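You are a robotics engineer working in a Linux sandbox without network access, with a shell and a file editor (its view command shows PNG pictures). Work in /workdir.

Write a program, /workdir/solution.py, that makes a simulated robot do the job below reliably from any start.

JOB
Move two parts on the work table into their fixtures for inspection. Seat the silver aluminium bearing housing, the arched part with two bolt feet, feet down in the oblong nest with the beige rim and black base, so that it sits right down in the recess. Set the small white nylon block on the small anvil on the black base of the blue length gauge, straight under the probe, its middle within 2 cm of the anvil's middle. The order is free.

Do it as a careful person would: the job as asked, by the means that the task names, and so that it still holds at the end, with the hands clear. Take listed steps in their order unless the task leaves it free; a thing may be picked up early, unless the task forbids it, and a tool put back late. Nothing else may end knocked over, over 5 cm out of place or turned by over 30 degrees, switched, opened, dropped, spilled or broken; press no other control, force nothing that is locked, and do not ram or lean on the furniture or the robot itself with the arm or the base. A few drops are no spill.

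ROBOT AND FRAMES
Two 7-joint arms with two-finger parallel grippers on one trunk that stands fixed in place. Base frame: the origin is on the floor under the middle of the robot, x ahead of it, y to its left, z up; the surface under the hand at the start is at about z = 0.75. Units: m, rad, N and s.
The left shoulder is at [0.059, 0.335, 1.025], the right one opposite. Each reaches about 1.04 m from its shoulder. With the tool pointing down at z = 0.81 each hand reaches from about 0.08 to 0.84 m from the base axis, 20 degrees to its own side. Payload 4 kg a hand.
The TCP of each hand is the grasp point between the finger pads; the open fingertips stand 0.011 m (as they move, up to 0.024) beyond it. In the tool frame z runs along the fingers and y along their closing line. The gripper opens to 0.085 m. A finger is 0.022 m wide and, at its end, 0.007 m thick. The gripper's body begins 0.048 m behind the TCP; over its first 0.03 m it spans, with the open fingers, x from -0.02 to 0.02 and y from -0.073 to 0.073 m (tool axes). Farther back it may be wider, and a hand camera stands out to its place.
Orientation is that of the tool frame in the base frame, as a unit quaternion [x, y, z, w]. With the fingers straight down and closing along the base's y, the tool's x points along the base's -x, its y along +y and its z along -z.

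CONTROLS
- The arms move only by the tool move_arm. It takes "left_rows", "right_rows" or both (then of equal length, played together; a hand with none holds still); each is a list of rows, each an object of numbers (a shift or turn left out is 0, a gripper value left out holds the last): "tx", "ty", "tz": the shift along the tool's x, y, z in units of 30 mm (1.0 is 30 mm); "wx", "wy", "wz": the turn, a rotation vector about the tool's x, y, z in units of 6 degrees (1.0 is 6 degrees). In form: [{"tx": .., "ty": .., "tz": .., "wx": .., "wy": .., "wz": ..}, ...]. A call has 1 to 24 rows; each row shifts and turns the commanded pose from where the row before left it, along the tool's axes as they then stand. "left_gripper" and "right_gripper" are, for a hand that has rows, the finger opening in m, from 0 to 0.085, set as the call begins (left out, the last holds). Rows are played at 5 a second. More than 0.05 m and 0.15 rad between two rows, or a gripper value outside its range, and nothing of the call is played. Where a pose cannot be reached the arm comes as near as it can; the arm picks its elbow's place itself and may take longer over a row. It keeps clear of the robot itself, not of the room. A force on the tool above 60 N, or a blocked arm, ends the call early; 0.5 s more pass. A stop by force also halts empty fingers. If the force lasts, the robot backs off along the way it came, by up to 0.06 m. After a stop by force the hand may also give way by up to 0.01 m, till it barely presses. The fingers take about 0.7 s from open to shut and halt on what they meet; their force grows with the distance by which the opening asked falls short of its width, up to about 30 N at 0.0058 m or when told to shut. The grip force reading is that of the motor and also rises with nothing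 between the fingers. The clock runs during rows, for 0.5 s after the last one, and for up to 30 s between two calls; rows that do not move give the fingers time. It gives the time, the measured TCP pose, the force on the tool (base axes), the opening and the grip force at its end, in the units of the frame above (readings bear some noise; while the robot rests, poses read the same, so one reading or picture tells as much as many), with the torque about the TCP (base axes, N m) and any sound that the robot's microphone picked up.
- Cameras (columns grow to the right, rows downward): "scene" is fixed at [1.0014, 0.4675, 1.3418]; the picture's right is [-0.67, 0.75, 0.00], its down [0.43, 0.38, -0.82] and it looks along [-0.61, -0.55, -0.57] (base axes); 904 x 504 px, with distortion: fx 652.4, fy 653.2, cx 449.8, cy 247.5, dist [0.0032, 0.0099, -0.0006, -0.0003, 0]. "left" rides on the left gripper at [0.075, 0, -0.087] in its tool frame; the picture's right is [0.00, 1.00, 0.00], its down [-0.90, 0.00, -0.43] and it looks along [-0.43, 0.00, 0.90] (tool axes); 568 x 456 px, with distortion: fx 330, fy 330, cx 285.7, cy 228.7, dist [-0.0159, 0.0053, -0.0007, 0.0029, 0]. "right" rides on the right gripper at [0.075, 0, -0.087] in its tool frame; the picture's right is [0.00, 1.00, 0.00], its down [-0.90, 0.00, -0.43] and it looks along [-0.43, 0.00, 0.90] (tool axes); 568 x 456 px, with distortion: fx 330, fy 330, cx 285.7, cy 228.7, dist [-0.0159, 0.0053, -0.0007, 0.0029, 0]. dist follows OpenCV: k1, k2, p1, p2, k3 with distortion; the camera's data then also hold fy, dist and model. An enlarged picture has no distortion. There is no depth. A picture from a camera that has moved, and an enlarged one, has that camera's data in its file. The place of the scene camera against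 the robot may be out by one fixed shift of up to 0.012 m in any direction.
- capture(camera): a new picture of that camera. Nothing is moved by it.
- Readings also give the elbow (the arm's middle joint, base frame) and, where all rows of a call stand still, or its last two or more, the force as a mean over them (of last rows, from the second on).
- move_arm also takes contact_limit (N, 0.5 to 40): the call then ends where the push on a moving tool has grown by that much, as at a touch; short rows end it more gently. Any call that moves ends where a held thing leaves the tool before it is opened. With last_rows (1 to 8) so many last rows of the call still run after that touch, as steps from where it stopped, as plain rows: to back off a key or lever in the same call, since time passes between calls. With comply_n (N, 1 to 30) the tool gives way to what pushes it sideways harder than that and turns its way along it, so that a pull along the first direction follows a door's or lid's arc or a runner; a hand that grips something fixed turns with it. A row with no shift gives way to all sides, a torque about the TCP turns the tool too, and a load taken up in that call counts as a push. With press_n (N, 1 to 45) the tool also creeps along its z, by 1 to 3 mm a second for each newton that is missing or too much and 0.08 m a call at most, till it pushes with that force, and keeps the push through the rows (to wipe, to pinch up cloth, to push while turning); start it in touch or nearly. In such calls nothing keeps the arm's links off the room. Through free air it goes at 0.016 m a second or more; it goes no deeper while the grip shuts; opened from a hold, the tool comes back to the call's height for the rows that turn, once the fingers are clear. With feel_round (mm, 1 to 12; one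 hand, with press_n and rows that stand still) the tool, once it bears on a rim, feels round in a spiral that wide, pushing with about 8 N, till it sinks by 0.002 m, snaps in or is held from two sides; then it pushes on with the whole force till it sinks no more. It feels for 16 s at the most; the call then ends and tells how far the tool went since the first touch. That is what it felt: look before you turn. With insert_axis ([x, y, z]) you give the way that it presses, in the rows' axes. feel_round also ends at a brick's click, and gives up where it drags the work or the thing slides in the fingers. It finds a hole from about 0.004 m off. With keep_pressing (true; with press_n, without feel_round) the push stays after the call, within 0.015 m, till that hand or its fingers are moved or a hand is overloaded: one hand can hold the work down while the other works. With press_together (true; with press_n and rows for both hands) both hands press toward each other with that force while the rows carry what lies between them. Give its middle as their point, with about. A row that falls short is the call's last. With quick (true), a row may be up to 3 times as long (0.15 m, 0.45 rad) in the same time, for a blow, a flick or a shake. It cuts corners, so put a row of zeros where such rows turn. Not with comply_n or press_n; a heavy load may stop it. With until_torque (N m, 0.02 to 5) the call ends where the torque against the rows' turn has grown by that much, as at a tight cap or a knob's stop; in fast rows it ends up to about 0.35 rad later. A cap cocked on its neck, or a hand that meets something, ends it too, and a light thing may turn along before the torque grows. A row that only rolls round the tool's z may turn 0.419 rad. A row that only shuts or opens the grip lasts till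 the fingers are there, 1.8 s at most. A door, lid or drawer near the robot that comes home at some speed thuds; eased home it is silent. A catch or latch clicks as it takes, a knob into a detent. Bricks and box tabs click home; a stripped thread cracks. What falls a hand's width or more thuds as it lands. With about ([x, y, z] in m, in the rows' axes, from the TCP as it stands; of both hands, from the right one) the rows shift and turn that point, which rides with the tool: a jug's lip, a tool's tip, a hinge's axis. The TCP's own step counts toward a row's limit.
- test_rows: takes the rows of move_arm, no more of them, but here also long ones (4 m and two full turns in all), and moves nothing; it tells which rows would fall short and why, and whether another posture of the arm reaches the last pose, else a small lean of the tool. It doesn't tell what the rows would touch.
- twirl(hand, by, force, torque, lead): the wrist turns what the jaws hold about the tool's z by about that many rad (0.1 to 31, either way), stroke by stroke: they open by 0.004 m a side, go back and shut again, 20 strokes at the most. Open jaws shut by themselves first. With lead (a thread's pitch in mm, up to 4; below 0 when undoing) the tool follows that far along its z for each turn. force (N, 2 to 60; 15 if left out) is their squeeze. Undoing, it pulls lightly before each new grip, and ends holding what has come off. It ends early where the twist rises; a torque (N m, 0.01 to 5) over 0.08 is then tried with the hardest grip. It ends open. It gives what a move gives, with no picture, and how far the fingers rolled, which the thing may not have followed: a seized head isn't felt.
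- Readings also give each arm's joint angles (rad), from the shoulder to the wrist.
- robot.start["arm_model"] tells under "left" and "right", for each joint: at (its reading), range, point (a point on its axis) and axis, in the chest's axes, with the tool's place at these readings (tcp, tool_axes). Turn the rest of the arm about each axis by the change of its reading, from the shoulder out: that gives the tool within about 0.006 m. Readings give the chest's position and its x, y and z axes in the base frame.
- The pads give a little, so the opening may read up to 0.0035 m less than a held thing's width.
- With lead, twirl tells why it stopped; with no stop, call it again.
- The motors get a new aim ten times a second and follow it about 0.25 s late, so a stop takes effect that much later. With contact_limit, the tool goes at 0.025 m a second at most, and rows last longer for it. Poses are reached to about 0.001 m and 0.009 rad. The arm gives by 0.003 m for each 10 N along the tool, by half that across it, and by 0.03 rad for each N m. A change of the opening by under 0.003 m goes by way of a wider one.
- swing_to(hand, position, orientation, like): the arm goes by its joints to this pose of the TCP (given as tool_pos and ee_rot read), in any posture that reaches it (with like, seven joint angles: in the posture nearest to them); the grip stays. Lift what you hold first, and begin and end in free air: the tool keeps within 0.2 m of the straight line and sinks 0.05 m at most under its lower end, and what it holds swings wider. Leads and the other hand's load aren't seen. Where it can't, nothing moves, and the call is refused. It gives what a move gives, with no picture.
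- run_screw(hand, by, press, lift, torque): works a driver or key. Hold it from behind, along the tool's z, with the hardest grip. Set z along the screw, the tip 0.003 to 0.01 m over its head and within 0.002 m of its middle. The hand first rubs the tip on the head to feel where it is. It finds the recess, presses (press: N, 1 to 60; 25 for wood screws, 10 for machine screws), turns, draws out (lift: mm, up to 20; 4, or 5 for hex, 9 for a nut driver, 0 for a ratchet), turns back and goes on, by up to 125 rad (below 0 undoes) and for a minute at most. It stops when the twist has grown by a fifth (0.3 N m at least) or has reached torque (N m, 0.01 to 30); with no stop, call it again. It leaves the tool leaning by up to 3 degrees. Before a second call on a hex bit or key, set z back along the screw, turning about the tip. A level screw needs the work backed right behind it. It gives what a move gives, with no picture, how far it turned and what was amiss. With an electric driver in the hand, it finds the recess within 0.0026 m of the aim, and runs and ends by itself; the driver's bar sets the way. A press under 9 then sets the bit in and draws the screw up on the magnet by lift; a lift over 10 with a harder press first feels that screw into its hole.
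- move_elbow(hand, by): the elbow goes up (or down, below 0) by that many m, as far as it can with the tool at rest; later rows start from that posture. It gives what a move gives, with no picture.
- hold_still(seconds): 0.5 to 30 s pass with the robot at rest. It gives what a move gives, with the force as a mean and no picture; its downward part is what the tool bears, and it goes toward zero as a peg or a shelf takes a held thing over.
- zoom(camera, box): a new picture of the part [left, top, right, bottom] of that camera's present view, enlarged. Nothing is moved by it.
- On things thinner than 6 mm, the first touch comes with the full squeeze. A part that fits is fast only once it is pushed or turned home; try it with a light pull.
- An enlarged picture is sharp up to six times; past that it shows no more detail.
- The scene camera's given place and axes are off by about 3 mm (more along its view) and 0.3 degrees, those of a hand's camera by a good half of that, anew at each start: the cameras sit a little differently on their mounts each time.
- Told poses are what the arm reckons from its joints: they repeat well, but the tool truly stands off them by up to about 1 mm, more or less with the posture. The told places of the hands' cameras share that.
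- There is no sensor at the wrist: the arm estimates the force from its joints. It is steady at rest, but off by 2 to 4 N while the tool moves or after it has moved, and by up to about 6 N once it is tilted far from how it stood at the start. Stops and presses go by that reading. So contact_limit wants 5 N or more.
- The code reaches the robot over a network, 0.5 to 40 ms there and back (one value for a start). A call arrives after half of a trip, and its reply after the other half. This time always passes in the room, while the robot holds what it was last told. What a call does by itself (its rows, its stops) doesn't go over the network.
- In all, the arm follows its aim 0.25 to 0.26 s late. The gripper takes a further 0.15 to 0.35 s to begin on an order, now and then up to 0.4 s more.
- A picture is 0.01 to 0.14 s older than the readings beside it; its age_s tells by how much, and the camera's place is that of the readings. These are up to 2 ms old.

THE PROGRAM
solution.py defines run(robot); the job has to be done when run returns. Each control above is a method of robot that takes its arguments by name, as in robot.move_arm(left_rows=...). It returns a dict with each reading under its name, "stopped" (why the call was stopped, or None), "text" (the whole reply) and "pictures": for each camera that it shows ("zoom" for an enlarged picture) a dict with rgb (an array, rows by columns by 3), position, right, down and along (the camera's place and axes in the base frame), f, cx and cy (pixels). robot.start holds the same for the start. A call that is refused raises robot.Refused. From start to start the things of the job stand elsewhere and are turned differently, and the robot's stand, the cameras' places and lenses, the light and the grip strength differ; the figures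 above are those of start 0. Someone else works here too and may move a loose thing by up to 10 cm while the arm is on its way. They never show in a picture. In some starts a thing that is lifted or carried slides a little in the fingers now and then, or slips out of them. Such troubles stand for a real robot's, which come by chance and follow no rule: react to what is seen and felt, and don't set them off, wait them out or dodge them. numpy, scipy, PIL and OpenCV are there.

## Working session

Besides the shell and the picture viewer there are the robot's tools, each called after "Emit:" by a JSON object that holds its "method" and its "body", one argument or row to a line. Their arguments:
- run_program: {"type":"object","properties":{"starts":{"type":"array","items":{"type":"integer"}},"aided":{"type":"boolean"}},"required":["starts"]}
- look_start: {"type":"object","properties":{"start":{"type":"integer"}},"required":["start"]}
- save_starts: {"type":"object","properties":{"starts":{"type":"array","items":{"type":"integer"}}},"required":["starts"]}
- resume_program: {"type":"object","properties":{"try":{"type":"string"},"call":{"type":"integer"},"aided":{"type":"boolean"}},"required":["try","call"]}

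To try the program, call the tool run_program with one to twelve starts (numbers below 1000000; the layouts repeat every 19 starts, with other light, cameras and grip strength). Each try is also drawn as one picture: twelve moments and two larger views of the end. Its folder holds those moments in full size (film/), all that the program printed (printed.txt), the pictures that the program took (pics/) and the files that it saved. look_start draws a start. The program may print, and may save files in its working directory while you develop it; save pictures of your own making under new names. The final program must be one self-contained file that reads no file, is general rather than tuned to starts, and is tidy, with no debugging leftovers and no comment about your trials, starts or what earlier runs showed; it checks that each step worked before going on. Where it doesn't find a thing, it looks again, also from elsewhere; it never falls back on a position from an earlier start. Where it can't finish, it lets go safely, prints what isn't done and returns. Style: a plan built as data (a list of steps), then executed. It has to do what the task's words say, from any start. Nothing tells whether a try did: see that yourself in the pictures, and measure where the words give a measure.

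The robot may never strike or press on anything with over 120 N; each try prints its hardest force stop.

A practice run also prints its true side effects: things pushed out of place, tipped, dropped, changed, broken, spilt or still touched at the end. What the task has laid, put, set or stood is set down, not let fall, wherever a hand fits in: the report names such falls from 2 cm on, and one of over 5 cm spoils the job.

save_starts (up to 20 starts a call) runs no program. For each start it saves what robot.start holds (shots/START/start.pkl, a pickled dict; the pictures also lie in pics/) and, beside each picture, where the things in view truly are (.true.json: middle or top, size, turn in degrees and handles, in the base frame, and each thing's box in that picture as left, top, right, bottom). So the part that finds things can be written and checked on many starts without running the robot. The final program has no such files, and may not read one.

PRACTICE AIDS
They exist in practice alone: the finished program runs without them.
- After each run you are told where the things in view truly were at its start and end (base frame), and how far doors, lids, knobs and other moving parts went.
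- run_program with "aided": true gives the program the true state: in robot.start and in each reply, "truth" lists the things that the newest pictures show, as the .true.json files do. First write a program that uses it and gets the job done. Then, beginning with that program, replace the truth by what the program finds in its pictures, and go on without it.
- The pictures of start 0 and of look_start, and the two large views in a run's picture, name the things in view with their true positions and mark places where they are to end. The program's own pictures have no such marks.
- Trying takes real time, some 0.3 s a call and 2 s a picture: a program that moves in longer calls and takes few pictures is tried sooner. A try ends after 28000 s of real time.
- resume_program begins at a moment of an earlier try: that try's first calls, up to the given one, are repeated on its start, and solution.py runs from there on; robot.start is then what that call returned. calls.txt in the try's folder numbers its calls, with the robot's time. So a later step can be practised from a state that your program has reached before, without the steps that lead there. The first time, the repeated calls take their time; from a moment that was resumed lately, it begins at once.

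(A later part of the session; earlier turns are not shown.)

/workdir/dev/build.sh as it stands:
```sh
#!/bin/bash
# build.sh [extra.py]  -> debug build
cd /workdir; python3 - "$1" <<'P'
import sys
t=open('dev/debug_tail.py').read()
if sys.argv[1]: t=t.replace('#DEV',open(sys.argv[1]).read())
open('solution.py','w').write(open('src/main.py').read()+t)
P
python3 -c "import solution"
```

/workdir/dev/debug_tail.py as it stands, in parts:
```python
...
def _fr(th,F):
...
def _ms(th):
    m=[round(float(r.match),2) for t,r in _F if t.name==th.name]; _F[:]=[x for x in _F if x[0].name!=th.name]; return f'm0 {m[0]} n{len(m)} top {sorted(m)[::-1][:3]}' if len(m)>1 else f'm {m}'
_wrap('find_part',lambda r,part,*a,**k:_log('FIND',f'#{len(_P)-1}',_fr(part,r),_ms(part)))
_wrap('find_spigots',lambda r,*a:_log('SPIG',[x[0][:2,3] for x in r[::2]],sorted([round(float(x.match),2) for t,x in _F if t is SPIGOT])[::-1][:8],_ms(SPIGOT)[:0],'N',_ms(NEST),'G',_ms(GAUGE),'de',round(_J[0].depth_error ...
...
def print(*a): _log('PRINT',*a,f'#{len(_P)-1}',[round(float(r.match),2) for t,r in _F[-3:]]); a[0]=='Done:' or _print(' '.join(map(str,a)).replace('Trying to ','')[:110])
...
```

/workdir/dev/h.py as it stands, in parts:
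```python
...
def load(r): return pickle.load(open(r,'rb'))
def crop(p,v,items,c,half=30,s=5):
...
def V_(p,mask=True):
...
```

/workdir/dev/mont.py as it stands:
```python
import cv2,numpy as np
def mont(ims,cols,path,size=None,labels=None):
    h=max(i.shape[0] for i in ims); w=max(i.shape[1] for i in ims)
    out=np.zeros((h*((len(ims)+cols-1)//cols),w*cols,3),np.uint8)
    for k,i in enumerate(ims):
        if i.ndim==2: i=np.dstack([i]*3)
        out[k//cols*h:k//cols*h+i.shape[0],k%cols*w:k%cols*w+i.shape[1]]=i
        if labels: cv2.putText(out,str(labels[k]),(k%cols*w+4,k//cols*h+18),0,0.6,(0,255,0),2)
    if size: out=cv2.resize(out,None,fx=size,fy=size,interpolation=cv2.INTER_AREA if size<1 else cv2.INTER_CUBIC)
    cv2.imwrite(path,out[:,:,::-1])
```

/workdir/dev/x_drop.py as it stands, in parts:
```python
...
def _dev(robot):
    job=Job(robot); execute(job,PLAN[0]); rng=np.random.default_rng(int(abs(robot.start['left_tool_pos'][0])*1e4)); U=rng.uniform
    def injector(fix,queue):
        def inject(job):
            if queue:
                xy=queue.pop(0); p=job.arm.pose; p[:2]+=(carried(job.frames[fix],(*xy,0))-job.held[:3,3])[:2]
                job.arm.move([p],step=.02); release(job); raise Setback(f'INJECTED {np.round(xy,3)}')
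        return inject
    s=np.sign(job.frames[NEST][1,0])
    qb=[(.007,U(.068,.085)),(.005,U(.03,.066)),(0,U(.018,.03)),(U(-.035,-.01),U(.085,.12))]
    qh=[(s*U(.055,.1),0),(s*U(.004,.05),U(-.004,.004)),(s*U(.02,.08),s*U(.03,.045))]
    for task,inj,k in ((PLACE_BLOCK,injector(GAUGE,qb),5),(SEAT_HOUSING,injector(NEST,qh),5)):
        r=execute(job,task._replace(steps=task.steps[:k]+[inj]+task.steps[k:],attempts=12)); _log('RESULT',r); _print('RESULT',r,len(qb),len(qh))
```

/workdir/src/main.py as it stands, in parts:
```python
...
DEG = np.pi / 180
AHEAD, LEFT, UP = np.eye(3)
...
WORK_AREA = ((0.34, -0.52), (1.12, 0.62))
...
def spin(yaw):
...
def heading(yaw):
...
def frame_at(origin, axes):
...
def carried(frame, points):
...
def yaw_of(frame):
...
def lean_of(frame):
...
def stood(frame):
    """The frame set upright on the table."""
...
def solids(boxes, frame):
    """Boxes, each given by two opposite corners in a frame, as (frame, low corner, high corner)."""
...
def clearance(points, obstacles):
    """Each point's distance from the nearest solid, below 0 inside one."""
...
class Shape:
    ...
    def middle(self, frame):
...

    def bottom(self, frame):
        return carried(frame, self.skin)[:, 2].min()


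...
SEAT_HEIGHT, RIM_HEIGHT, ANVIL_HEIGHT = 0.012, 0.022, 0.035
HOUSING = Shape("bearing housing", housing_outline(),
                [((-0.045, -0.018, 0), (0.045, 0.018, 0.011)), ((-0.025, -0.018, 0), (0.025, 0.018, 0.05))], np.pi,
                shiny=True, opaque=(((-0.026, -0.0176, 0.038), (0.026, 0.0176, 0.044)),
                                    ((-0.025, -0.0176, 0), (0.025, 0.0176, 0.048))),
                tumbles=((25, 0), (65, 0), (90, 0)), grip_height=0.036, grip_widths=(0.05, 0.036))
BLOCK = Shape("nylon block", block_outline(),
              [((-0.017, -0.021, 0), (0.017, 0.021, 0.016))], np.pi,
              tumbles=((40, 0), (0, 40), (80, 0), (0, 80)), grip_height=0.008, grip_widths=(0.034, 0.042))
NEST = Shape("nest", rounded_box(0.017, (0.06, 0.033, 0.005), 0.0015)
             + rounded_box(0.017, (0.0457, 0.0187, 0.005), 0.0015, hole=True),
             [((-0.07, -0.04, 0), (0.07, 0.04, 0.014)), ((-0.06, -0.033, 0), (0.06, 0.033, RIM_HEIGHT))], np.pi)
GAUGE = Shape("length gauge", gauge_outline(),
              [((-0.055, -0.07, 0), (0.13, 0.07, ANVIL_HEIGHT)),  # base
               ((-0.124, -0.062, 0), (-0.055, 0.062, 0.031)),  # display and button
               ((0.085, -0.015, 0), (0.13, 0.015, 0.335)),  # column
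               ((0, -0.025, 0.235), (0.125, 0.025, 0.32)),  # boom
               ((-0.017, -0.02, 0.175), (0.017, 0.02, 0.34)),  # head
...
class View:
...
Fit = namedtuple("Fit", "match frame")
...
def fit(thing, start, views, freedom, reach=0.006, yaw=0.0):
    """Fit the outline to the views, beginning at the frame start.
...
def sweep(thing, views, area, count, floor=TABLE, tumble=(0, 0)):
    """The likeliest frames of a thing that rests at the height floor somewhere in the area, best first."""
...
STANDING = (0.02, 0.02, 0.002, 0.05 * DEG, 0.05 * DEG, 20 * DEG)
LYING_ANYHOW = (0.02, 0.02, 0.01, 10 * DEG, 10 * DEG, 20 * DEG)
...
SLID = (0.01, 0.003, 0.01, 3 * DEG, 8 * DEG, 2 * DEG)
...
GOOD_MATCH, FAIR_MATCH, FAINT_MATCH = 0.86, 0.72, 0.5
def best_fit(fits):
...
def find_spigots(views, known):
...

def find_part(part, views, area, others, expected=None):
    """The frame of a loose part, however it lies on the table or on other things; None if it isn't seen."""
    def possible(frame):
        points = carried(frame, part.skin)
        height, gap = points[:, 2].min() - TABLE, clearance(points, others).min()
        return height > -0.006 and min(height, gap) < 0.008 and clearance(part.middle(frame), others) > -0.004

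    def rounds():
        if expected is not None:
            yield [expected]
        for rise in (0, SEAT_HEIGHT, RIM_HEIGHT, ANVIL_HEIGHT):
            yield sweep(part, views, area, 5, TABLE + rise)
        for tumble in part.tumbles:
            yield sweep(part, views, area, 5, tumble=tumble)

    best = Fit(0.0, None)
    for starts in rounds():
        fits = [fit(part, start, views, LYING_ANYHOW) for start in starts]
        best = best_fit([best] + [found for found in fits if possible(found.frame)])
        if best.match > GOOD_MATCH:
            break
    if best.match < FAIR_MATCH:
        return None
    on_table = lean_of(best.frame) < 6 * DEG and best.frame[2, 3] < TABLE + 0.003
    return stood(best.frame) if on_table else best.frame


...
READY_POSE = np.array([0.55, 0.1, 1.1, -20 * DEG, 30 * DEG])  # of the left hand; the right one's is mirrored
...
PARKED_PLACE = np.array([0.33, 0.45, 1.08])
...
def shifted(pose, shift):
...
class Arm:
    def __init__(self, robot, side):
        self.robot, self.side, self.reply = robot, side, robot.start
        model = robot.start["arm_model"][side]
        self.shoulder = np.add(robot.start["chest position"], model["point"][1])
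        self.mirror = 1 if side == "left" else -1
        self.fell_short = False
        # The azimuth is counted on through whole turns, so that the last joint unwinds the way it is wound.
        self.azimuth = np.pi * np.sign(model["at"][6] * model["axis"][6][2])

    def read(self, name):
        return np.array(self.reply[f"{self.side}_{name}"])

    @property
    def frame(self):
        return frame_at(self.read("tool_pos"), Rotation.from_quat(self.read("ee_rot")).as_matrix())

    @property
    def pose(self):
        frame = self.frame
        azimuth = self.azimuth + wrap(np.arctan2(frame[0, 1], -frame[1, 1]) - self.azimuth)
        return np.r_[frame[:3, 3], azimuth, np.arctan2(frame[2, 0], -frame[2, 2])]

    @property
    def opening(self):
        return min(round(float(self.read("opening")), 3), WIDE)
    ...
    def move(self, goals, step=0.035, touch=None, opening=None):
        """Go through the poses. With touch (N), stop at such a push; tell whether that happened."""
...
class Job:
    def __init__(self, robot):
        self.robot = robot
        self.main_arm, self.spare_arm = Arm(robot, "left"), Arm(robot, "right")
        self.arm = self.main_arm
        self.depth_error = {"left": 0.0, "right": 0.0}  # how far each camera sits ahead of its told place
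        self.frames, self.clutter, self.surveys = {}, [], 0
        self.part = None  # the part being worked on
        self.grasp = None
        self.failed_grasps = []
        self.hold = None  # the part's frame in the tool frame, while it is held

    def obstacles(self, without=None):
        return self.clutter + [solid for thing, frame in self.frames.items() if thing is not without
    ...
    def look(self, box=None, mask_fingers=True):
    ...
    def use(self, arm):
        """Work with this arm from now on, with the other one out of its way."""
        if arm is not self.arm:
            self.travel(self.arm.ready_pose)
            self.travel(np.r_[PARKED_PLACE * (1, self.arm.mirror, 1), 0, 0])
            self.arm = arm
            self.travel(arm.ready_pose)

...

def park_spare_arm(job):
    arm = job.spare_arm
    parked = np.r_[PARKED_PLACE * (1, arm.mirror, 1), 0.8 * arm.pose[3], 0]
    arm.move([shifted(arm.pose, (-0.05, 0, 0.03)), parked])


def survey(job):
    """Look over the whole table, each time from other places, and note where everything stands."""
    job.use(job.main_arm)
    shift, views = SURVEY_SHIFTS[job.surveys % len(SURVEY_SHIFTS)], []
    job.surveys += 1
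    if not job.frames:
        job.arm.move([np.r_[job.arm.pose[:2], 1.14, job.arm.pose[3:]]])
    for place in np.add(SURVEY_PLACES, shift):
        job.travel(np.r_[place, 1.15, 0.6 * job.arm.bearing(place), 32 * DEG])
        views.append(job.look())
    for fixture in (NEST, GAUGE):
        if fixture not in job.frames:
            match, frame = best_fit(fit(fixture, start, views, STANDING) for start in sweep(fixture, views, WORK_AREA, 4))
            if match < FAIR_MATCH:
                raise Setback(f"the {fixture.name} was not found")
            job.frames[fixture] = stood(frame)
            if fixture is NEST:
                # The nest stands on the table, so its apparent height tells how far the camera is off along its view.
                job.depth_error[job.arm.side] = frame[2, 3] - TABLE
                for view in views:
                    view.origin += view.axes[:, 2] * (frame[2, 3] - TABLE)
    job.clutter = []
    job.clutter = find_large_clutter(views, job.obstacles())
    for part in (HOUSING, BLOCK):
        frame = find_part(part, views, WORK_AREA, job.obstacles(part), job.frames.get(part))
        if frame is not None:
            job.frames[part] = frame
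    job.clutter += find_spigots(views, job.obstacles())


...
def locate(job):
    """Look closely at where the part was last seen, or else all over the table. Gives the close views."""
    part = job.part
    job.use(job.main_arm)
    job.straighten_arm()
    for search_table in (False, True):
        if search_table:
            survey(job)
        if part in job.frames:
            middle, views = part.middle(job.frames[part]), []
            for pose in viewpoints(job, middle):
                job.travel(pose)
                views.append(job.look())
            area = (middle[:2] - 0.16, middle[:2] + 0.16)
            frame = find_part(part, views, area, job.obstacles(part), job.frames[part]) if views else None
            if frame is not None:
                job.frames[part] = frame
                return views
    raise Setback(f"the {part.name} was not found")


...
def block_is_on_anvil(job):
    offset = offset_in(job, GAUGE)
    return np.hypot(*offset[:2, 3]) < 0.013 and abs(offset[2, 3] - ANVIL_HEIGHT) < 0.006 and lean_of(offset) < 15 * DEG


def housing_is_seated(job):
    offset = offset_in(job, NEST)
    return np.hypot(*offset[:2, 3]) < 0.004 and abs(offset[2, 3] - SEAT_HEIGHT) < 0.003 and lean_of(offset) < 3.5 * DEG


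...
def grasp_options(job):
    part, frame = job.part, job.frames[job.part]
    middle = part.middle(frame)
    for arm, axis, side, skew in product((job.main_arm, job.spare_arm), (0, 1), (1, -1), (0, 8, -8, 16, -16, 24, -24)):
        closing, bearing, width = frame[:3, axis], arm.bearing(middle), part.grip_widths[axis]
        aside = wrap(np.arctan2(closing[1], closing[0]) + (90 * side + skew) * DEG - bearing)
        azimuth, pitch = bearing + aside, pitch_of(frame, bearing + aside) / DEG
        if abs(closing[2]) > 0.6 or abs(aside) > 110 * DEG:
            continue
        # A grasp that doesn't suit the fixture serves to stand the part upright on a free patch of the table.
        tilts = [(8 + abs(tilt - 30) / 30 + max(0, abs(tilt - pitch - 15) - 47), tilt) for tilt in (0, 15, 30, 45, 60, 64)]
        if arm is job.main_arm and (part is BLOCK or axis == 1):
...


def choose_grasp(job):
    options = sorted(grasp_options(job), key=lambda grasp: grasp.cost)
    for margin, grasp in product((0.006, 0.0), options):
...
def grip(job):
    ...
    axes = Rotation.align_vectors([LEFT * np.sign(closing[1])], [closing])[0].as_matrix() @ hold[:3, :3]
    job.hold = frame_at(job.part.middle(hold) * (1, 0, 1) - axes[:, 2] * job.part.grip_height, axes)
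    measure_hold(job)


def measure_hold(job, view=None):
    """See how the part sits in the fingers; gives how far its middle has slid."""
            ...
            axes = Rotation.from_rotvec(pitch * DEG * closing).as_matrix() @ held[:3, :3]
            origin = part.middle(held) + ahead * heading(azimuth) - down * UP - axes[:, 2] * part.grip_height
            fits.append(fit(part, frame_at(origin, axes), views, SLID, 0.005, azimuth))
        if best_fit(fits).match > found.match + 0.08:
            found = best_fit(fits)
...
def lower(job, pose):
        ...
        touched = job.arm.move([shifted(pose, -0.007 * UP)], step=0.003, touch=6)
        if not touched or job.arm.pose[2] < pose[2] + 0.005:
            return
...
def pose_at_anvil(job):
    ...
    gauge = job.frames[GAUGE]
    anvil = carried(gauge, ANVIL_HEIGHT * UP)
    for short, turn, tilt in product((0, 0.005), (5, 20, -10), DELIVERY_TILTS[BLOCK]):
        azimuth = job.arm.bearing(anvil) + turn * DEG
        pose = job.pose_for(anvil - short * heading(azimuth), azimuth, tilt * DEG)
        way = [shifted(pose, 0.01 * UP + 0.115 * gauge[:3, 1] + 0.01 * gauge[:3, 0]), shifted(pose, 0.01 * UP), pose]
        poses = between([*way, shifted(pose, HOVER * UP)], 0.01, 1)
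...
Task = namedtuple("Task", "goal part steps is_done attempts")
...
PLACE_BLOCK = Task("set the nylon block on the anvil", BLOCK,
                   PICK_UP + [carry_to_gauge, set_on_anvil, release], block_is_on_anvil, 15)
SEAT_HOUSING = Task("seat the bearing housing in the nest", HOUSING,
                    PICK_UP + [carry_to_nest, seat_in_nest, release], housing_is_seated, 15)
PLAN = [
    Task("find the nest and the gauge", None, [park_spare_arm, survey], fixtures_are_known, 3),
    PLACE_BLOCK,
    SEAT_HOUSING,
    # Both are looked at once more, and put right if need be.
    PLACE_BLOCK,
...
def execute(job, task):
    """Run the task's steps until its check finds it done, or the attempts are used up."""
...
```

View /workdir/dev/o.png

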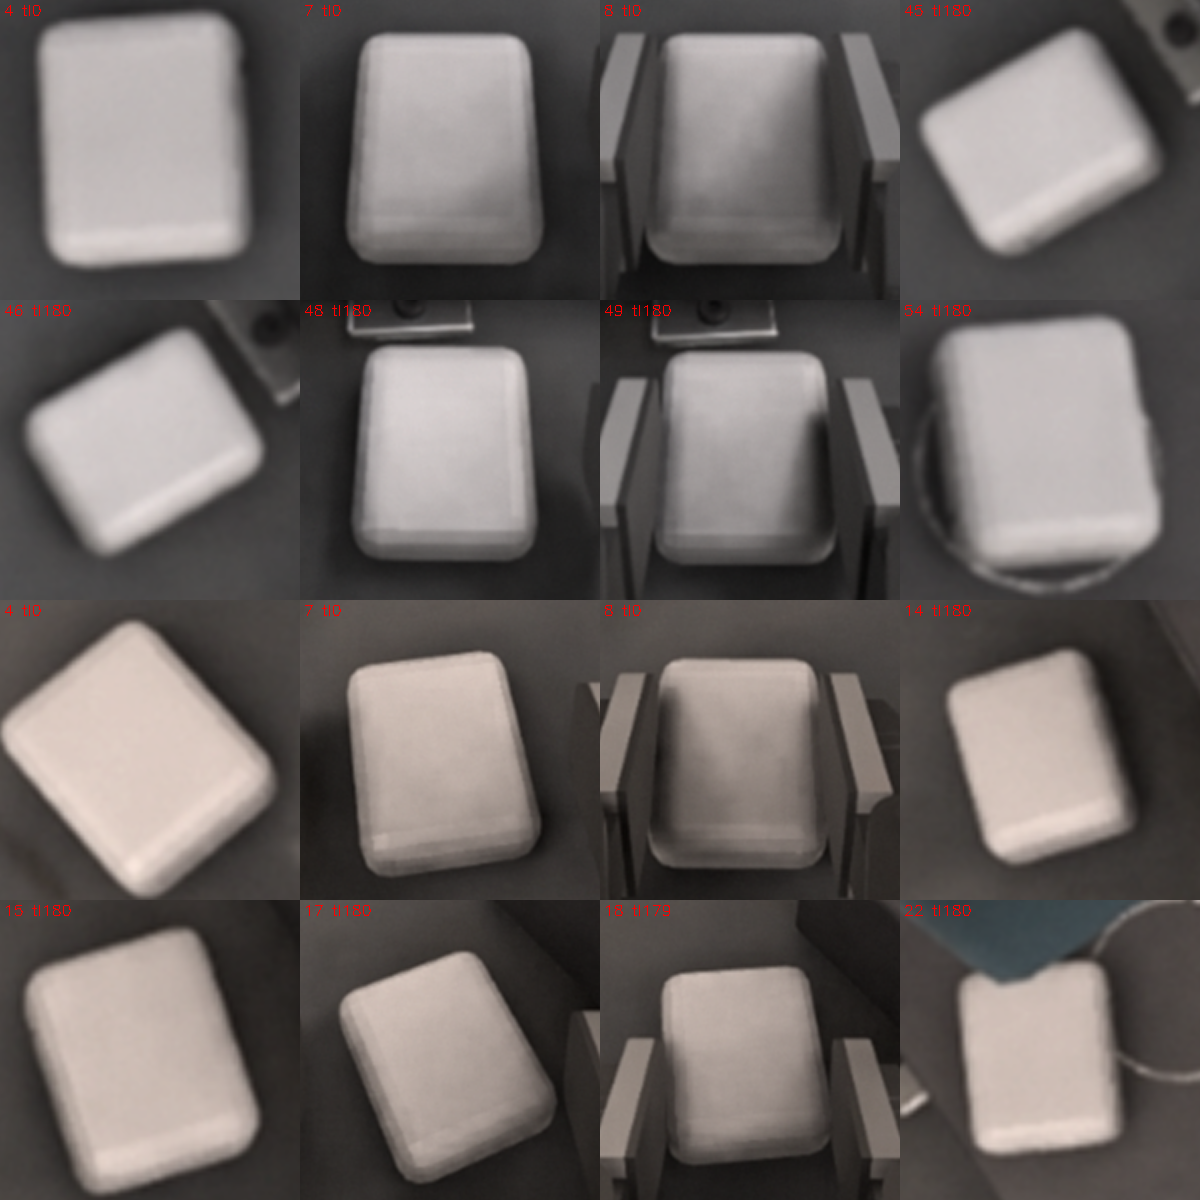

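```bash
cd /workdir && awk '$1>207 && $1<232' runs/011_start12/log.txt | sed 's/  */ /g; s/ q \[.*\] ez//' | cut -c1-170; cat > dev/t_side.py <<'E'
from h import *
import main
TH={t.name:t for t in (HOUSING,BLOCK,NEST,GAUGE)}
ims=[]
for r,i in (('011_start12',18),('011_start13',12),('011_start16',12),('011_start16',32)):
    P=load(f'/workdir/runs/{r}/P.pkl'); p=P[i]; vs=[V_(P[i-1]),V_(p)]
    others=p['clutter']+[s for k,f in p['frames'].items() if k!=BLOCK.name for s in solids(TH[k].boxes,f)]
    e=p['frames'][BLOCK.name]; m=BLOCK.middle(e); area=(m[:2]-.16,m[:2]+.16); c=np.array(p['truth']['white nylon block']['centre']); print(r,i,c)
    for tb in ((80,0),(0,80),(90,0),(0,90)):
        print('  ',tb,[(np.round((BLOCK.middle(s)-c)*1000).astype(int).tolist(),round(float(fit(BLOCK,s,vs,LYING_ANYHOW).match),2)) for s in sweep(BLOCK,vs,area,5,tumble=tb) if np.linalg.norm(BLOCK.middle(s)-c)<.03])
    for q,v in zip((P[i-1],p),vs): q['pic']['rgb']=q['pic']['rgb']/1.2; ims.append(crop(q,v,[],c,half=60,s=2))
cv2.imwrite('/workdir/dev/o.png',np.vstack([np.hstack(ims[k:k+4]) for k in range(0,8,4)])[...,::-1])
E
cd dev; python3 t_side.py
```

```text
 208.4 . grip/set_opening l [0.492 0.039 0.774] -34 61 1.21 F [1.5, 2.7, 2.7] w 0.034 
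 208.4 HOLD #56 slid 1.8 lt 60.2 nylon b [0.499 0.032 0.757] yaw 55.4 lean 0.4 ERR [ 0.5 -2. -0.7] truelean 180 m [0.91]
 209.8 . lift l [0.492 0.039 0.818] -34 61 1.26 F [2.2, 1.6, 0.7] w 0.034 
 209.8 HOLD #57 slid 0.2 lt 60.2 nylon b [0.499 0.032 0.801] yaw 55.5 lean 0.4 ERR [-0.6 -2.1 0.4] truelean 177 m [0.91]
 213.0 . carry_to_gauge/carry l [ 0.703 -0.067 0.82 ] -35 60 1.25 F [1.5, 1.7, 0.4] w 0.034 
 213.0 HOLD #58 slid 1.8 lt 60.3 nylon b [ 0.711 -0.074 0.801] yaw 55.6 lean 0.1 ERR [-0.1 -2.9 2.4] truelean 171 m [0.91]
 218.6 . set_on_anvil l [ 0.692 -0.182 0.821] -34 60 1.23 F [0.4, 3.4, 1.7] w 0.034 
 218.6 HOLD #59 slid 0.2 lt 60.3 nylon b [ 0.699 -0.19 0.802] yaw 56.0 lean 0.5 ERR [-0.7 -2.6 2.4] truelean 172 m [0.89]
 220.1 . set_on_anvil/lower l [ 0.693 -0.181 0.817] -34 60 1.22 F [0.7, 1.8, 1.4] w 0.034 stopped in row 5 (left hand): the force on the tool changed 
 220.1 HOLD #60 slid 0.3 lt 60.3 nylon b [ 0.7 -0.189 0.798] yaw 56.0 lean 0.6 ERR [-0.9 -2.6 2. ] truelean 172 m [0.91]
 221.4 . set_on_anvil/lower l [ 0.692 -0.181 0.817] -34 60 1.22 F [0.6, 2.2, 3.0] w 0.034 stopped in row 4 (left hand): the force on the tool changed 
 221.4 HOLD #61 slid 0.1 lt 60.3 nylon b [ 0.7 -0.189 0.798] yaw 55.4 lean 0.2 ERR [-1.2 -2.7 2.1] truelean 171 m [0.91]
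 222.9 . set_on_anvil/lower l [ 0.693 -0.181 0.817] -34 60 1.22 F [0.0, 1.5, 2.1] w 0.034 stopped in row 5 (left hand): the force on the tool changed 
 222.9 HOLD #62 slid 0.2 lt 60.2 nylon b [ 0.7 -0.189 0.798] yaw 55.6 lean 0.2 ERR [-0.9 -3.1 2. ] truelean 171 m [0.91]
 222.9 PRINT Trying to set the nylon block on the anvil: the nylon block met something on the way down #62 []
 224.0 . recover/still_holds/set_opening l [ 0.693 -0.181 0.817] -35 60 1.22 F [0.2, 1.4, 1.8] w 0.034 
 227.4 . recover/put_aside/carry l [ 0.79 -0.037 0.821] -27 60 1.23 F [0.4, 1.1, 1.7] w 0.034 
 227.4 HOLD #63 slid 0.5 lt 60.2 nylon b [ 0.799 -0.043 0.802] yaw 63.0 lean 0.3 ERR [-0.4 -2.8 1.6] truelean 172 m [0.91]
 231.2 . recover/put_aside/lower l [ 0.791 -0.037 0.782] -27 60 1.2 F [1.0, 0.9, 2.1] w 0.034 stopped in row 17 (left hand): the force on the tool changed
011_start12 18 [ 0.72 -0.1   0.77]
   (80, 0) [([0, -3, 1], 0.75)]
   (0, 80) [([0, -5, -3], 0.64)]
   (90, 0) [([0, -2, 0], 0.98)]
   (0, 90) [([0, -4, -4], 0.64)]
011_start13 12 [ 0.73 -0.09  0.77]
   (80, 0) [([-4, -1, 5], 0.61), ([8, 1, 5], 0.7)]
   (0, 80) [([2, 1, 1], 0.68)]
   (90, 0) [([2, 2, 4], 0.76)]
   (0, 90) [([2, 1, 0], 0.89)]
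011_start16 12 [ 0.64 -0.3   0.77]
   (80, 0) [([-2, 2, 1], 0.71)]
   (0, 80) [([-2, 1, -3], 0.63)]
   (90, 0) [([-4, 3, 0], 0.98)]
   (0, 90) [([-4, 1, -4], 0.58)]
011_start16 32 [ 0.69 -0.29  0.77]
   (80, 0) [([-4, 1, 5], 0.73)]
   (0, 80) [([-2, 2, 1], 0.72)]
   (90, 0) [([-2, 3, 4], 0.86), ([-14, -1, 4], 0.88)]
   (0, 90) [([-3, 1, 0], 0.97)]
```

View /workdir/dev/o.png

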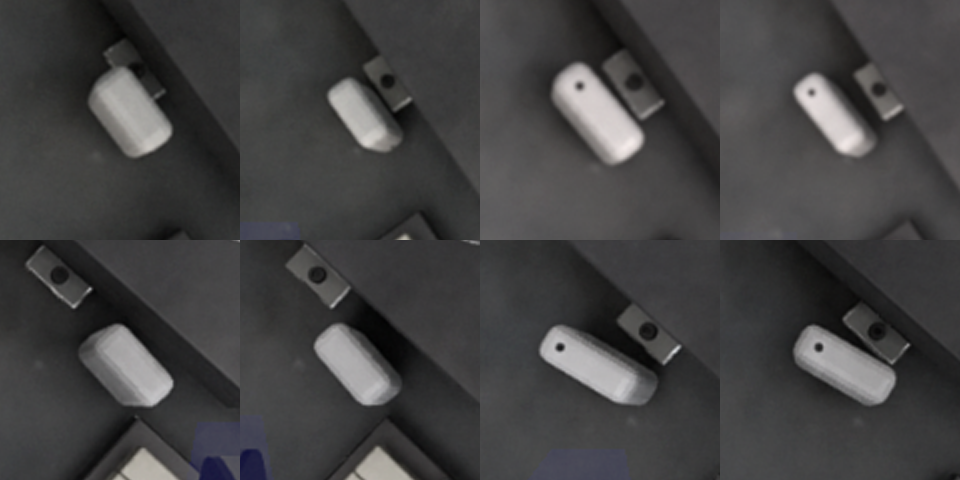

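```bash
cd /workdir && python3 - <<'P'
s=open('src/main.py').read()
def rep(a,b):
    global s
    assert s.count(a)==1,(s.count(a),a); s=s.replace(a,b)
rep('tumbles=((40, 0), (0, 40), (80, 0), (0, 80))','tumbles=((40, 0), (0, 40), (90, 0), (0, 90))')
rep('''        if expected is not None:
            yield [expected]
''','''        if expected is not None:
            yield [expected, part.turned(expected, spin(yaw_of(expected)))]
''')
rep('''        for tumble in part.tumbles:
            yield sweep(part, views, area, 5, tumble=tumble)
''','''        yield [start for tumble in part.tumbles for start in sweep(part, views, area, 4, tumble=tumble)]
''')
rep('''    best = Fit(0.0, None)
    for starts in rounds():
        fits = [fit(part, start, views, LYING_ANYHOW) for start in starts]
        best = best_fit([best] + [found for found in fits if possible(found.frame)])
''','''    best = Fit(0.0, np.eye(4))
    for starts in rounds():
        fits = [fit(part, start, views, LYING_ANYHOW) for start in starts]
        best = max([best] + [found for found in fits if possible(found.frame)],
                   key=lambda found: found.match - min(0.2 * lean_of(found.frame), 0.04))
''')
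rep('''    def bottom(self, frame):''','''    def turned(self, frame, axes, shift=0.0):
        """The frame with other axes about the same middle."""
        return frame_at(self.middle(frame) + shift - axes[:, 2] * self.grip_height, axes)

    def bottom(self, frame):''')
rep('''    job.hold = frame_at(job.part.middle(hold) * (1, 0, 1) - axes[:, 2] * job.part.grip_height, axes)
    measure_hold(job)
''','''    job.hold = job.part.turned(hold, axes, -job.part.middle(hold) * LEFT)
    measure_hold(job)
    job.first_hold = job.hold
''')
rep('''            origin = part.middle(held) + ahead * heading(azimuth) - down * UP - axes[:, 2] * part.grip_height
            fits.append(fit(part, frame_at(origin, axes), views, SLID, 0.005, azimuth))
''','''            start = part.turned(held, axes, ahead * heading(azimuth) - down * UP)
            fits.append(fit(part, start, views, SLID, 0.005, azimuth))
''')
rep('''        self.hold = None  # the part's frame in the tool frame, while it is held
''','''        self.hold = None  # the part's frame in the tool frame, while it is held
        self.first_hold = None  # the same just after gripping
''')
rep('''job.arm.pose[2] < pose[2] + 0.005:''','''job.arm.pose[2] < pose[2] + 0.009:''')
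rep('''    anvil = carried(gauge, ANVIL_HEIGHT * UP)
''','''    anvil = carried(gauge, ANVIL_HEIGHT * UP)
    # A block that has slid hangs askew, with one edge lower than it looks.
    slide = np.linalg.norm(BLOCK.middle(job.hold) - BLOCK.middle(job.first_hold))
    headroom = (0.01 + min(2 * slide, 0.006)) * UP
''')
rep('''shifted(pose, 0.01 * UP + 0.115 * gauge[:3, 1] + 0.01 * gauge[:3, 0]), shifted(pose, 0.01 * UP), pose]''','''shifted(pose, headroom + 0.115 * gauge[:3, 1] + 0.01 * gauge[:3, 0]), shifted(pose, headroom), pose]''')
rep('''def choose_grasp(job):
''','''def block_with_top_outward(job):
    """The block looks the same either way up. On its side, its top faces away from what it toppled off."""
    frame = job.frames[BLOCK]
    if lean_of(frame) < 60 * DEG:
        return frame
    return max(frame, BLOCK.turned(frame, frame[:3, :3] * (1, -1, -1)),
               key=lambda frame: clearance(carried(frame, 0.03 * UP), job.obstacles(BLOCK)) + 0.02 * frame[2, 2])


def choose_grasp(job):
    if job.part is BLOCK:
        job.frames[BLOCK] = block_with_top_outward(job)
''')
open('src/main.py','w').write(s)
P
cat > dev/t_prof.py <<'E'
from h import *
import main
for r in ('010_start14','010_start8'):
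    P=load(f'/workdir/runs/{r}/P.pkl')
    for nt in (None,1):
        if nt: cv2.setNumThreads(1)
        vs=[V_(p) for p in P[:4]]; F=P[4]['frames']; oth=solids(NEST.boxes,F['nest'])+solids(GAUGE.boxes,F['length gauge']); out=[]
        for name,f in (('nest',lambda:sweep(NEST,vs,WORK_AREA,4)),('gauge',lambda:sweep(GAUGE,vs,WORK_AREA,4)),('H',lambda:find_part(HOUSING,vs,WORK_AREA,oth)),('B',lambda:find_part(BLOCK,vs,WORK_AREA,oth)),('S',lambda:find_spigots(vs,oth))):
            t=time.process_time(); f(); out.append((name,round(time.process_time()-t,1)))
        print(r,nt,out)
P=load('/workdir/runs/010_start14/P.pkl'); F=P[4]['frames']['bearing housing']
ims=[crop(p,V_(p),[(HOUSING,F)],F[:3,3]+[0,0,.02],half=50,s=3) for p in P[:4]]
P=load('/workdir/runs/010_start18/P.pkl'); F=P[-1]['frames']['bearing housing']
ims+=[crop(p,V_(p),[(HOUSING,F)],F[:3,3]+[0,0,.02],half=75,s=2) for p in (P[25],P[26],P[29],P[30])]
cv2.imwrite('/workdir/dev/o.png',np.vstack([np.hstack(ims[k:k+4]) for k in range(0,8,4)])[...,::-1])
E
cd dev; python3 t_prof.py
```

```text
010_start14 None [('nest', 2.4), ('gauge', 5.1), ('H', 41.1), ('B', 1.2), ('S', 2.8)]
010_start14 1 [('nest', 2.2), ('gauge', 4.7), ('H', 43.5), ('B', 1.4), ('S', 2.6)]
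010_start8 None [('nest', 2.2), ('gauge', 5.8), ('H', 2.4), ('B', 0.9), ('S', 3.1)]
010_start8 1 [('nest', 2.4), ('gauge', 4.7), ('H', 2.3), ('B', 1.2), ('S', 3.7)]
```

View /workdir/dev/o.png

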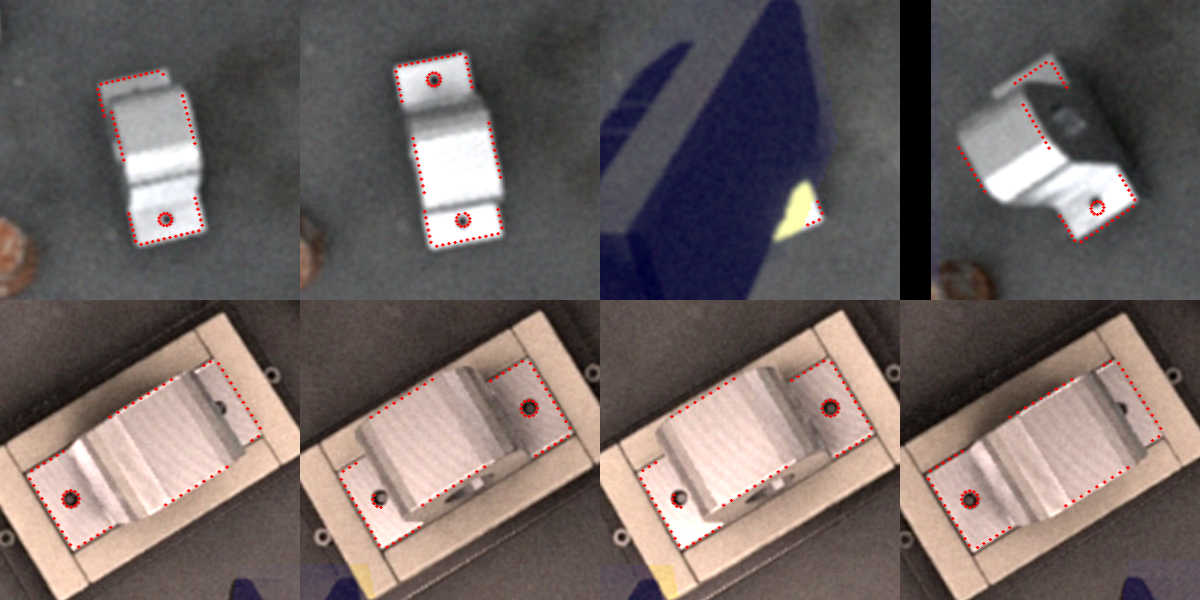

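```bash
cd /workdir && cat > dev/t_cons.py <<'E'
from h import *
for r in sorted(glob.glob('/workdir/runs/009*/P.pkl')+glob.glob('/workdir/runs/010*/P.pkl')):
    P=load(r); vs=[V_({**p,'de':P[4]['de']}) for p in P[:4]]; F=P[4]['frames']; s=''
    for th in (NEST,HOUSING,GAUGE,BLOCK):
        f=[fit(th,F[th.name],[v],(.01,.01,1e-5,1e-5,1e-5,.05)) for v in vs]
        d=np.array([x.frame[:2,3] for x in f if x.match>.8])*1000
        s+=f' | {len(d)} {np.ptp(d,axis=0).round(1) if len(d) else ""} {fit(th,F[th.name],vs,STANDING).match:.2f}'
    print(r.split('/')[-2][9:],round(P[4]['de']*1000,1),[round(p['pic'].get('age_s',0),2) for p in P[:4]],s)
E
cd dev; python3 t_cons.py; head -9 ../runs/010_start14/log.txt | cut -c1-150
```

```text
0 -1.1 [0.05, 0.04, 0.05, 0.03]  | 3 [1.8 1.2] 0.91 | 4 [0.7 0.5] 0.99 | 2 [0.3 1.3] 0.94 | 3 [1.4 0.5] 0.88
1 -2.2 [0.03, 0.02, 0.04, 0.05]  | 4 [2.7 1. ] 0.90 | 4 [1.1 0.8] 0.99 | 3 [1.5 0.8] 0.98 | 3 [0.7 0.7] 0.98
11 -1.4 [0.02, 0.04, 0.04, 0.04]  | 4 [1.6 1.2] 0.93 | 4 [2.1 1.8] 0.99 | 3 [1.4 2.2] 0.98 | 3 [0.4 1. ] 0.91
16 -2.0 [0.1, 0.1, 0.13, 0.13]  | 3 [0.8 0.5] 0.96 | 4 [0.3 1.3] 0.99 | 2 [0.8 0.6] 0.96 | 3 [0.3 2.1] 0.98
3 -0.1 [0.03, 0.03, 0.01, 0.03]  | 4 [1.3 0.8] 0.91 | 4 [1.6 1.8] 0.99 | 2 [0.1 0. ] 0.97 | 2 [2.2 1.4] 0.89
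9 -0.4 [0.03, 0.03, 0.03, 0.02]  | 3 [1.6 1.1] 0.95 | 3 [0.7 0.9] 0.99 | 2 [0.1 0.2] 0.97 | 2 [1.8 1.4] 0.84
10 -1.3 [0.1, 0.1, 0.12, 0.12]  | 4 [1.4 1.2] 0.98 | 4 [1.2 1.4] 0.99 | 2 [1.2 0.4] 0.97 | 4 [2.3 1.4] 0.93
12 3.8 [0.02, 0.03, 0.03, 0.05]  | 4 [1.6 0.7] 0.97 | 3 [1.7 2.4] 0.99 | 3 [1.5 0.8] 0.99 | 3 [0.8 0.6] 0.94
13 3.4 [0.02, 0.03, 0.03, 0.03]  | 3 [0.4 1. ] 0.95 | 4 [0.9 1.4] 0.97 | 3 [0.8 2. ] 0.97 | 4 [1.2 0.5] 0.95
14 3.7 [0.1, 0.1, 0.12, 0.11]  | 4 [0.8 2.7] 0.94 | 3 [2.9 4.8] 0.85 | 2 [1.4 2.4] 0.99 | 3 [0.7 2. ] 0.91
15 1.6 [0.05, 0.04, 0.04, 0.02]  | 4 [1.8 1.2] 0.93 | 2 [1.1 0.1] 0.97 | 2 [1.  1.1] 0.98 | 4 [3.5 0.9] 0.88
17 0.1 [0.03, 0.03, 0.03, 0.02]  | 3 [1.7 0.5] 0.93 | 2 [0.6 0.3] 0.98 | 2 [0.3 0.8] 0.98 | 4 [1.8 0.7] 0.93
18 -2.0 [0.03, 0.04, 0.04, 0.03]  | 4 [3.7 2.1] 0.92 | 3 [2.9 2.4] 0.91 | 3 [2.7 1.7] 0.96 | 2 [1.7 0.1] 0.97
2 -1.4 [0.02, 0.03, 0.04, 0.04]  | 3 [0.9 0.1] 0.95 | 3 [1.3 0.4] 0.96 | 2 [0.4 0.8] 0.95 | 3 [0.8 1.3] 0.90
5 -4.1 [0.04, 0.02, 0.04, 0.03]  | 4 [2.4 0.6] 0.92 | 4 [2.  0.3] 0.98 | 3 [2.3 2. ] 0.98 | 4 [2.7 1.1] 0.95
6 -0.7 [0.02, 0.04, 0.03, 0.03]  | 3 [1.6 0.3] 0.95 | 4 [1.2 1.2] 0.98 | 2 [0.7 0.4] 0.95 | 4 [1.5 0.4] 0.94
7 4.3 [0.02, 0.04, 0.02, 0.02]  | 4 [0.8 2.4] 0.98 | 4 [1.3 4. ] 0.97 | 2 [0.6 1. ] 0.98 | 3 [0.8 1.1] 0.95
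8 -2.4 [0.04, 0.04, 0.05, 0.04]  | 4 [1.4 2.3] 0.95 | 3 [0.7 0.9] 0.98 | 2 [0.1 0.3] 0.95 | 4 [2.3 2.1] 0.97
   2.8  . park_spare_arm r [ 0.33 -0.45  1.08] 144 0 q [-1.2 -0.  -0.7  1.8 -0.   1.4  3. ] F [0.7, 0.9, 0.2] w 0.0852 
   4.2  . survey l [0.462 0.287 1.14 ] 180 0 q [-0.6  0.4 -1.2  1.3  0.4  1.7  2.7] F [-2.0, 0.9, 0.4] w 0.0852 
   8.7  . survey/travel l [0.478 0.265 1.149] -35 26 q [-0.7 -0.  -0.6  1.6 -0.3  1.2  0.7] F [0.0, 2.0, -1.0] w 0.0852 
  10.3  . survey/travel l [0.48  0.26  1.151] -6 32 q [-0.8 -0.2 -0.8  1.8 -0.2  0.9  0.1] F [1.0, 2.4, -1.1] w 0.0852 
  12.5  . survey/travel l [0.721 0.26  1.149] -4 32 q [-0.3  0.6 -0.7  1.1  0.6  1.1 -0.3] F [-2.0, 2.5, -0.9] w 0.0852 
  14.9  . survey/travel l [0.701 0.    1.151] -16 32 q [ 0.3  0.7 -0.7  0.8  0.7  1.3 -0.5] F [-0.9, 3.0, -1.2] w 0.0852 
  17.2  . survey/travel l [ 0.48  -0.099  1.151] -27 32 q [ 0.4  0.4 -0.8  1.3  0.7  1.1 -0.8] F [-0.3, 3.6, 0.4] w 0.0852 
  17.2 CLUT [(array([0.78 , 0.496]), array([0.119, 0.151]), 90)]
  17.2 FIND #3 bearing [0.685 0.213 0.775] yaw 7.4 lean 0.0 ERR [ 2.7 -1.9  0. ] truelean 0 m0 0.8 n35 top [0.8, 0.79, 0.61]
```

```bash
cd /workdir && python3 - <<'P'
s=open('src/main.py').read()
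def rep(a,b):
    global s
    assert s.count(a)==1,(s.count(a),a); s=s.replace(a,b)
rep('''def find_part(part, views, area, others, expected=None):
    """The frame of a loose part, however it lies on the table or on other things; None if it isn't seen."""''',
'''def find_part(part, views, area, others, expected, enough=GOOD_MATCH):
    """The best fit of a loose part, however it lies on the table or on other things."""''')
rep('''        if best.match > GOOD_MATCH:
            break
    if best.match < FAIR_MATCH:
        return None
''','''        if best.match > enough:
            break
''')
rep('''    return stood(best.frame) if on_table else best.frame
''','''    return Fit(best.match, stood(best.frame)) if on_table else best
''')
rep('''        frame = find_part(part, views, WORK_AREA, job.obstacles(part), job.frames.get(part))
        if frame is not None:
''','''        # A lost part is sought more thoroughly, and even a faint match is worth a close look.
        least, enough = (FAINT_MATCH, GOOD_MATCH) if part is job.part else (FAIR_MATCH, FAIR_MATCH)
        match, frame = find_part(part, views, WORK_AREA, job.obstacles(part), job.frames.get(part), enough)
        if match > least:
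''')
rep('''            frame = find_part(part, views, area, job.obstacles(part), job.frames[part]) if views else None
            if frame is not None:
                job.frames[part] = frame
''','''            found = views and find_part(part, views, area, job.obstacles(part), job.frames[part])
            if found and found.match > FAIR_MATCH:
                job.frames[part] = found.frame
''')
rep('''    return np.hypot(*offset[:2, 3]) < 0.004 and abs(offset[2, 3] - SEAT_HEIGHT) < 0.003 and lean_of(offset) < 3.5 * DEG''',
'''    return np.hypot(*offset[:2, 3]) < 0.004 and offset[2, 3] < SEAT_HEIGHT + 0.0025 and lean_of(offset) < 4.5 * DEG''')
rep('''abs(offset[2, 3] - ANVIL_HEIGHT) < 0.006 and lean_of(offset) < 15 * DEG''','''abs(offset[2, 3] - ANVIL_HEIGHT) < 0.008 and lean_of(offset) < 20 * DEG''')
rep('''    for arm, axis, side, skew in product((job.main_arm, job.spare_arm), (0, 1), (1, -1), (0, 8, -8, 16, -16, 24, -24)):''',
'''    for arm, axis, side, skew in product((job.main_arm, job.spare_arm), (0, 1), (1, -1), range(-32, 33, 8)):''')
rep('''def park_spare_arm(job):
    arm = job.spare_arm
    parked = np.r_[PARKED_PLACE * (1, arm.mirror, 1), 0.8 * arm.pose[3], 0]
    arm.move([shifted(arm.pose, (-0.05, 0, 0.03)), parked])
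''','''def park_spare_arm(job):
    arm = job.spare_arm
    arm.move([shifted(arm.pose, (-0.05, 0, 0.03)), np.r_[arm.parked_place, 0.8 * arm.pose[3], 0]])


def spare_arm_is_parked(job):
    return np.linalg.norm(job.spare_arm.pose[:3] - job.spare_arm.parked_place) < 0.02
''')
rep('''np.r_[PARKED_PLACE * (1, self.arm.mirror, 1), 0, 0]''','''np.r_[self.arm.parked_place, 0, 0]''')
rep('''    @property
    def ready_pose(self):
        return READY_POSE * (1, self.mirror, 1, self.mirror, 1)

''','')
rep('''        self.fell_short = False
        # The''','''        self.ready_pose = READY_POSE * (1, self.mirror, 1, self.mirror, 1)
        self.parked_place = PARKED_PLACE * (1, self.mirror, 1)
        self.fell_short = False
        # The''')
rep('''    Task("find the nest and the gauge", None, [park_spare_arm, survey], fixtures_are_known, 3),''',
'''    Task("take the spare arm out of the way", None, [park_spare_arm], spare_arm_is_parked, 2),
    Task("find the nest and the gauge", None, [survey], fixtures_are_known, 3),''')
rep('''# A block that has slid hangs askew,''','''# A block that has slid may hang askew,''')
open('src/main.py','w').write(s)
t=open('dev/debug_tail.py').read()
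t=t.replace("_fr(part,r),_ms(part)","_fr(part,r.frame if r.match>.72 else None),_ms(part)")
open('dev/debug_tail.py','w').write(t)
x=open('dev/x_drop.py').read()
x=x.replace("execute(job,PLAN[0]);","execute(job,PLAN[0]); execute(job,PLAN[1]);")
x=x.replace("((PLACE_BLOCK,injector(GAUGE,qb),5),(SEAT_HOUSING,injector(NEST,qh),5))","((SEAT_HOUSING,injector(NEST,qh),5),(PLACE_BLOCK,injector(GAUGE,qb),5))").replace("attempts=12","attempts=15")
x=x.replace("    for task,inj","    qh[:2]=[]; qb[1:]=[(.008,U(.07,.09))]\n    for task,inj")
open('dev/x_drop2.py','w').write(x)
P
awk 'length>120{print FILENAME":"FNR": "$0}' src/main.py; python3 -m pyflakes src/main.py 2>&1 | head -3; dev/build.sh dev/x_drop2.py
```

```text
src/main.py:312:             step = np.linalg.solve(motion.T * weight @ motion + stiffness, motion.T * weight @ miss - stiffness @ change)
src/main.py:392:     bright = inside & (darkest > np.median(light[valid]) + 0.5) & (clearance(level_grid(WORK_AREA, TABLE), known) > 0.005)
src/main.py:397:         if cv2.contourArea(contour) * CELL ** 2 > 0.006 and (sharp & inside)[border].sum() > 0.75 * inside[border].sum():
src/main.py:401:             found += solids([((-x, -y, 0), (x, y, 0.027)), ((0.03 - x, 0.03 - y, 0), (x - 0.03, y - 0.03, 0.055))], frame)
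src/main.py:682:             match, frame = best_fit(fit(fixture, start, views, STANDING) for start in sweep(fixture, views, WORK_AREA, 4))
src/main.py:779:         tilts = [(8 + abs(tilt - 30) / 30 + max(0, abs(tilt - pitch - 15) - 47), tilt) for tilt in (0, 15, 30, 45, 60, 64)]
src/main.py:787:             cost += abs(aside) + (skew / 10) ** 2 + 150 * abs(along) + 8 * rise / part.grip_height + 100 * (0.022 - play)
src/main.py:916:         if measure_hold(job) > 0.002 and job.part.bottom(job.held) < job.part.bottom(tool_frame(pose) @ job.hold) + 0.02:
python3.13: No module named pyflakes
```

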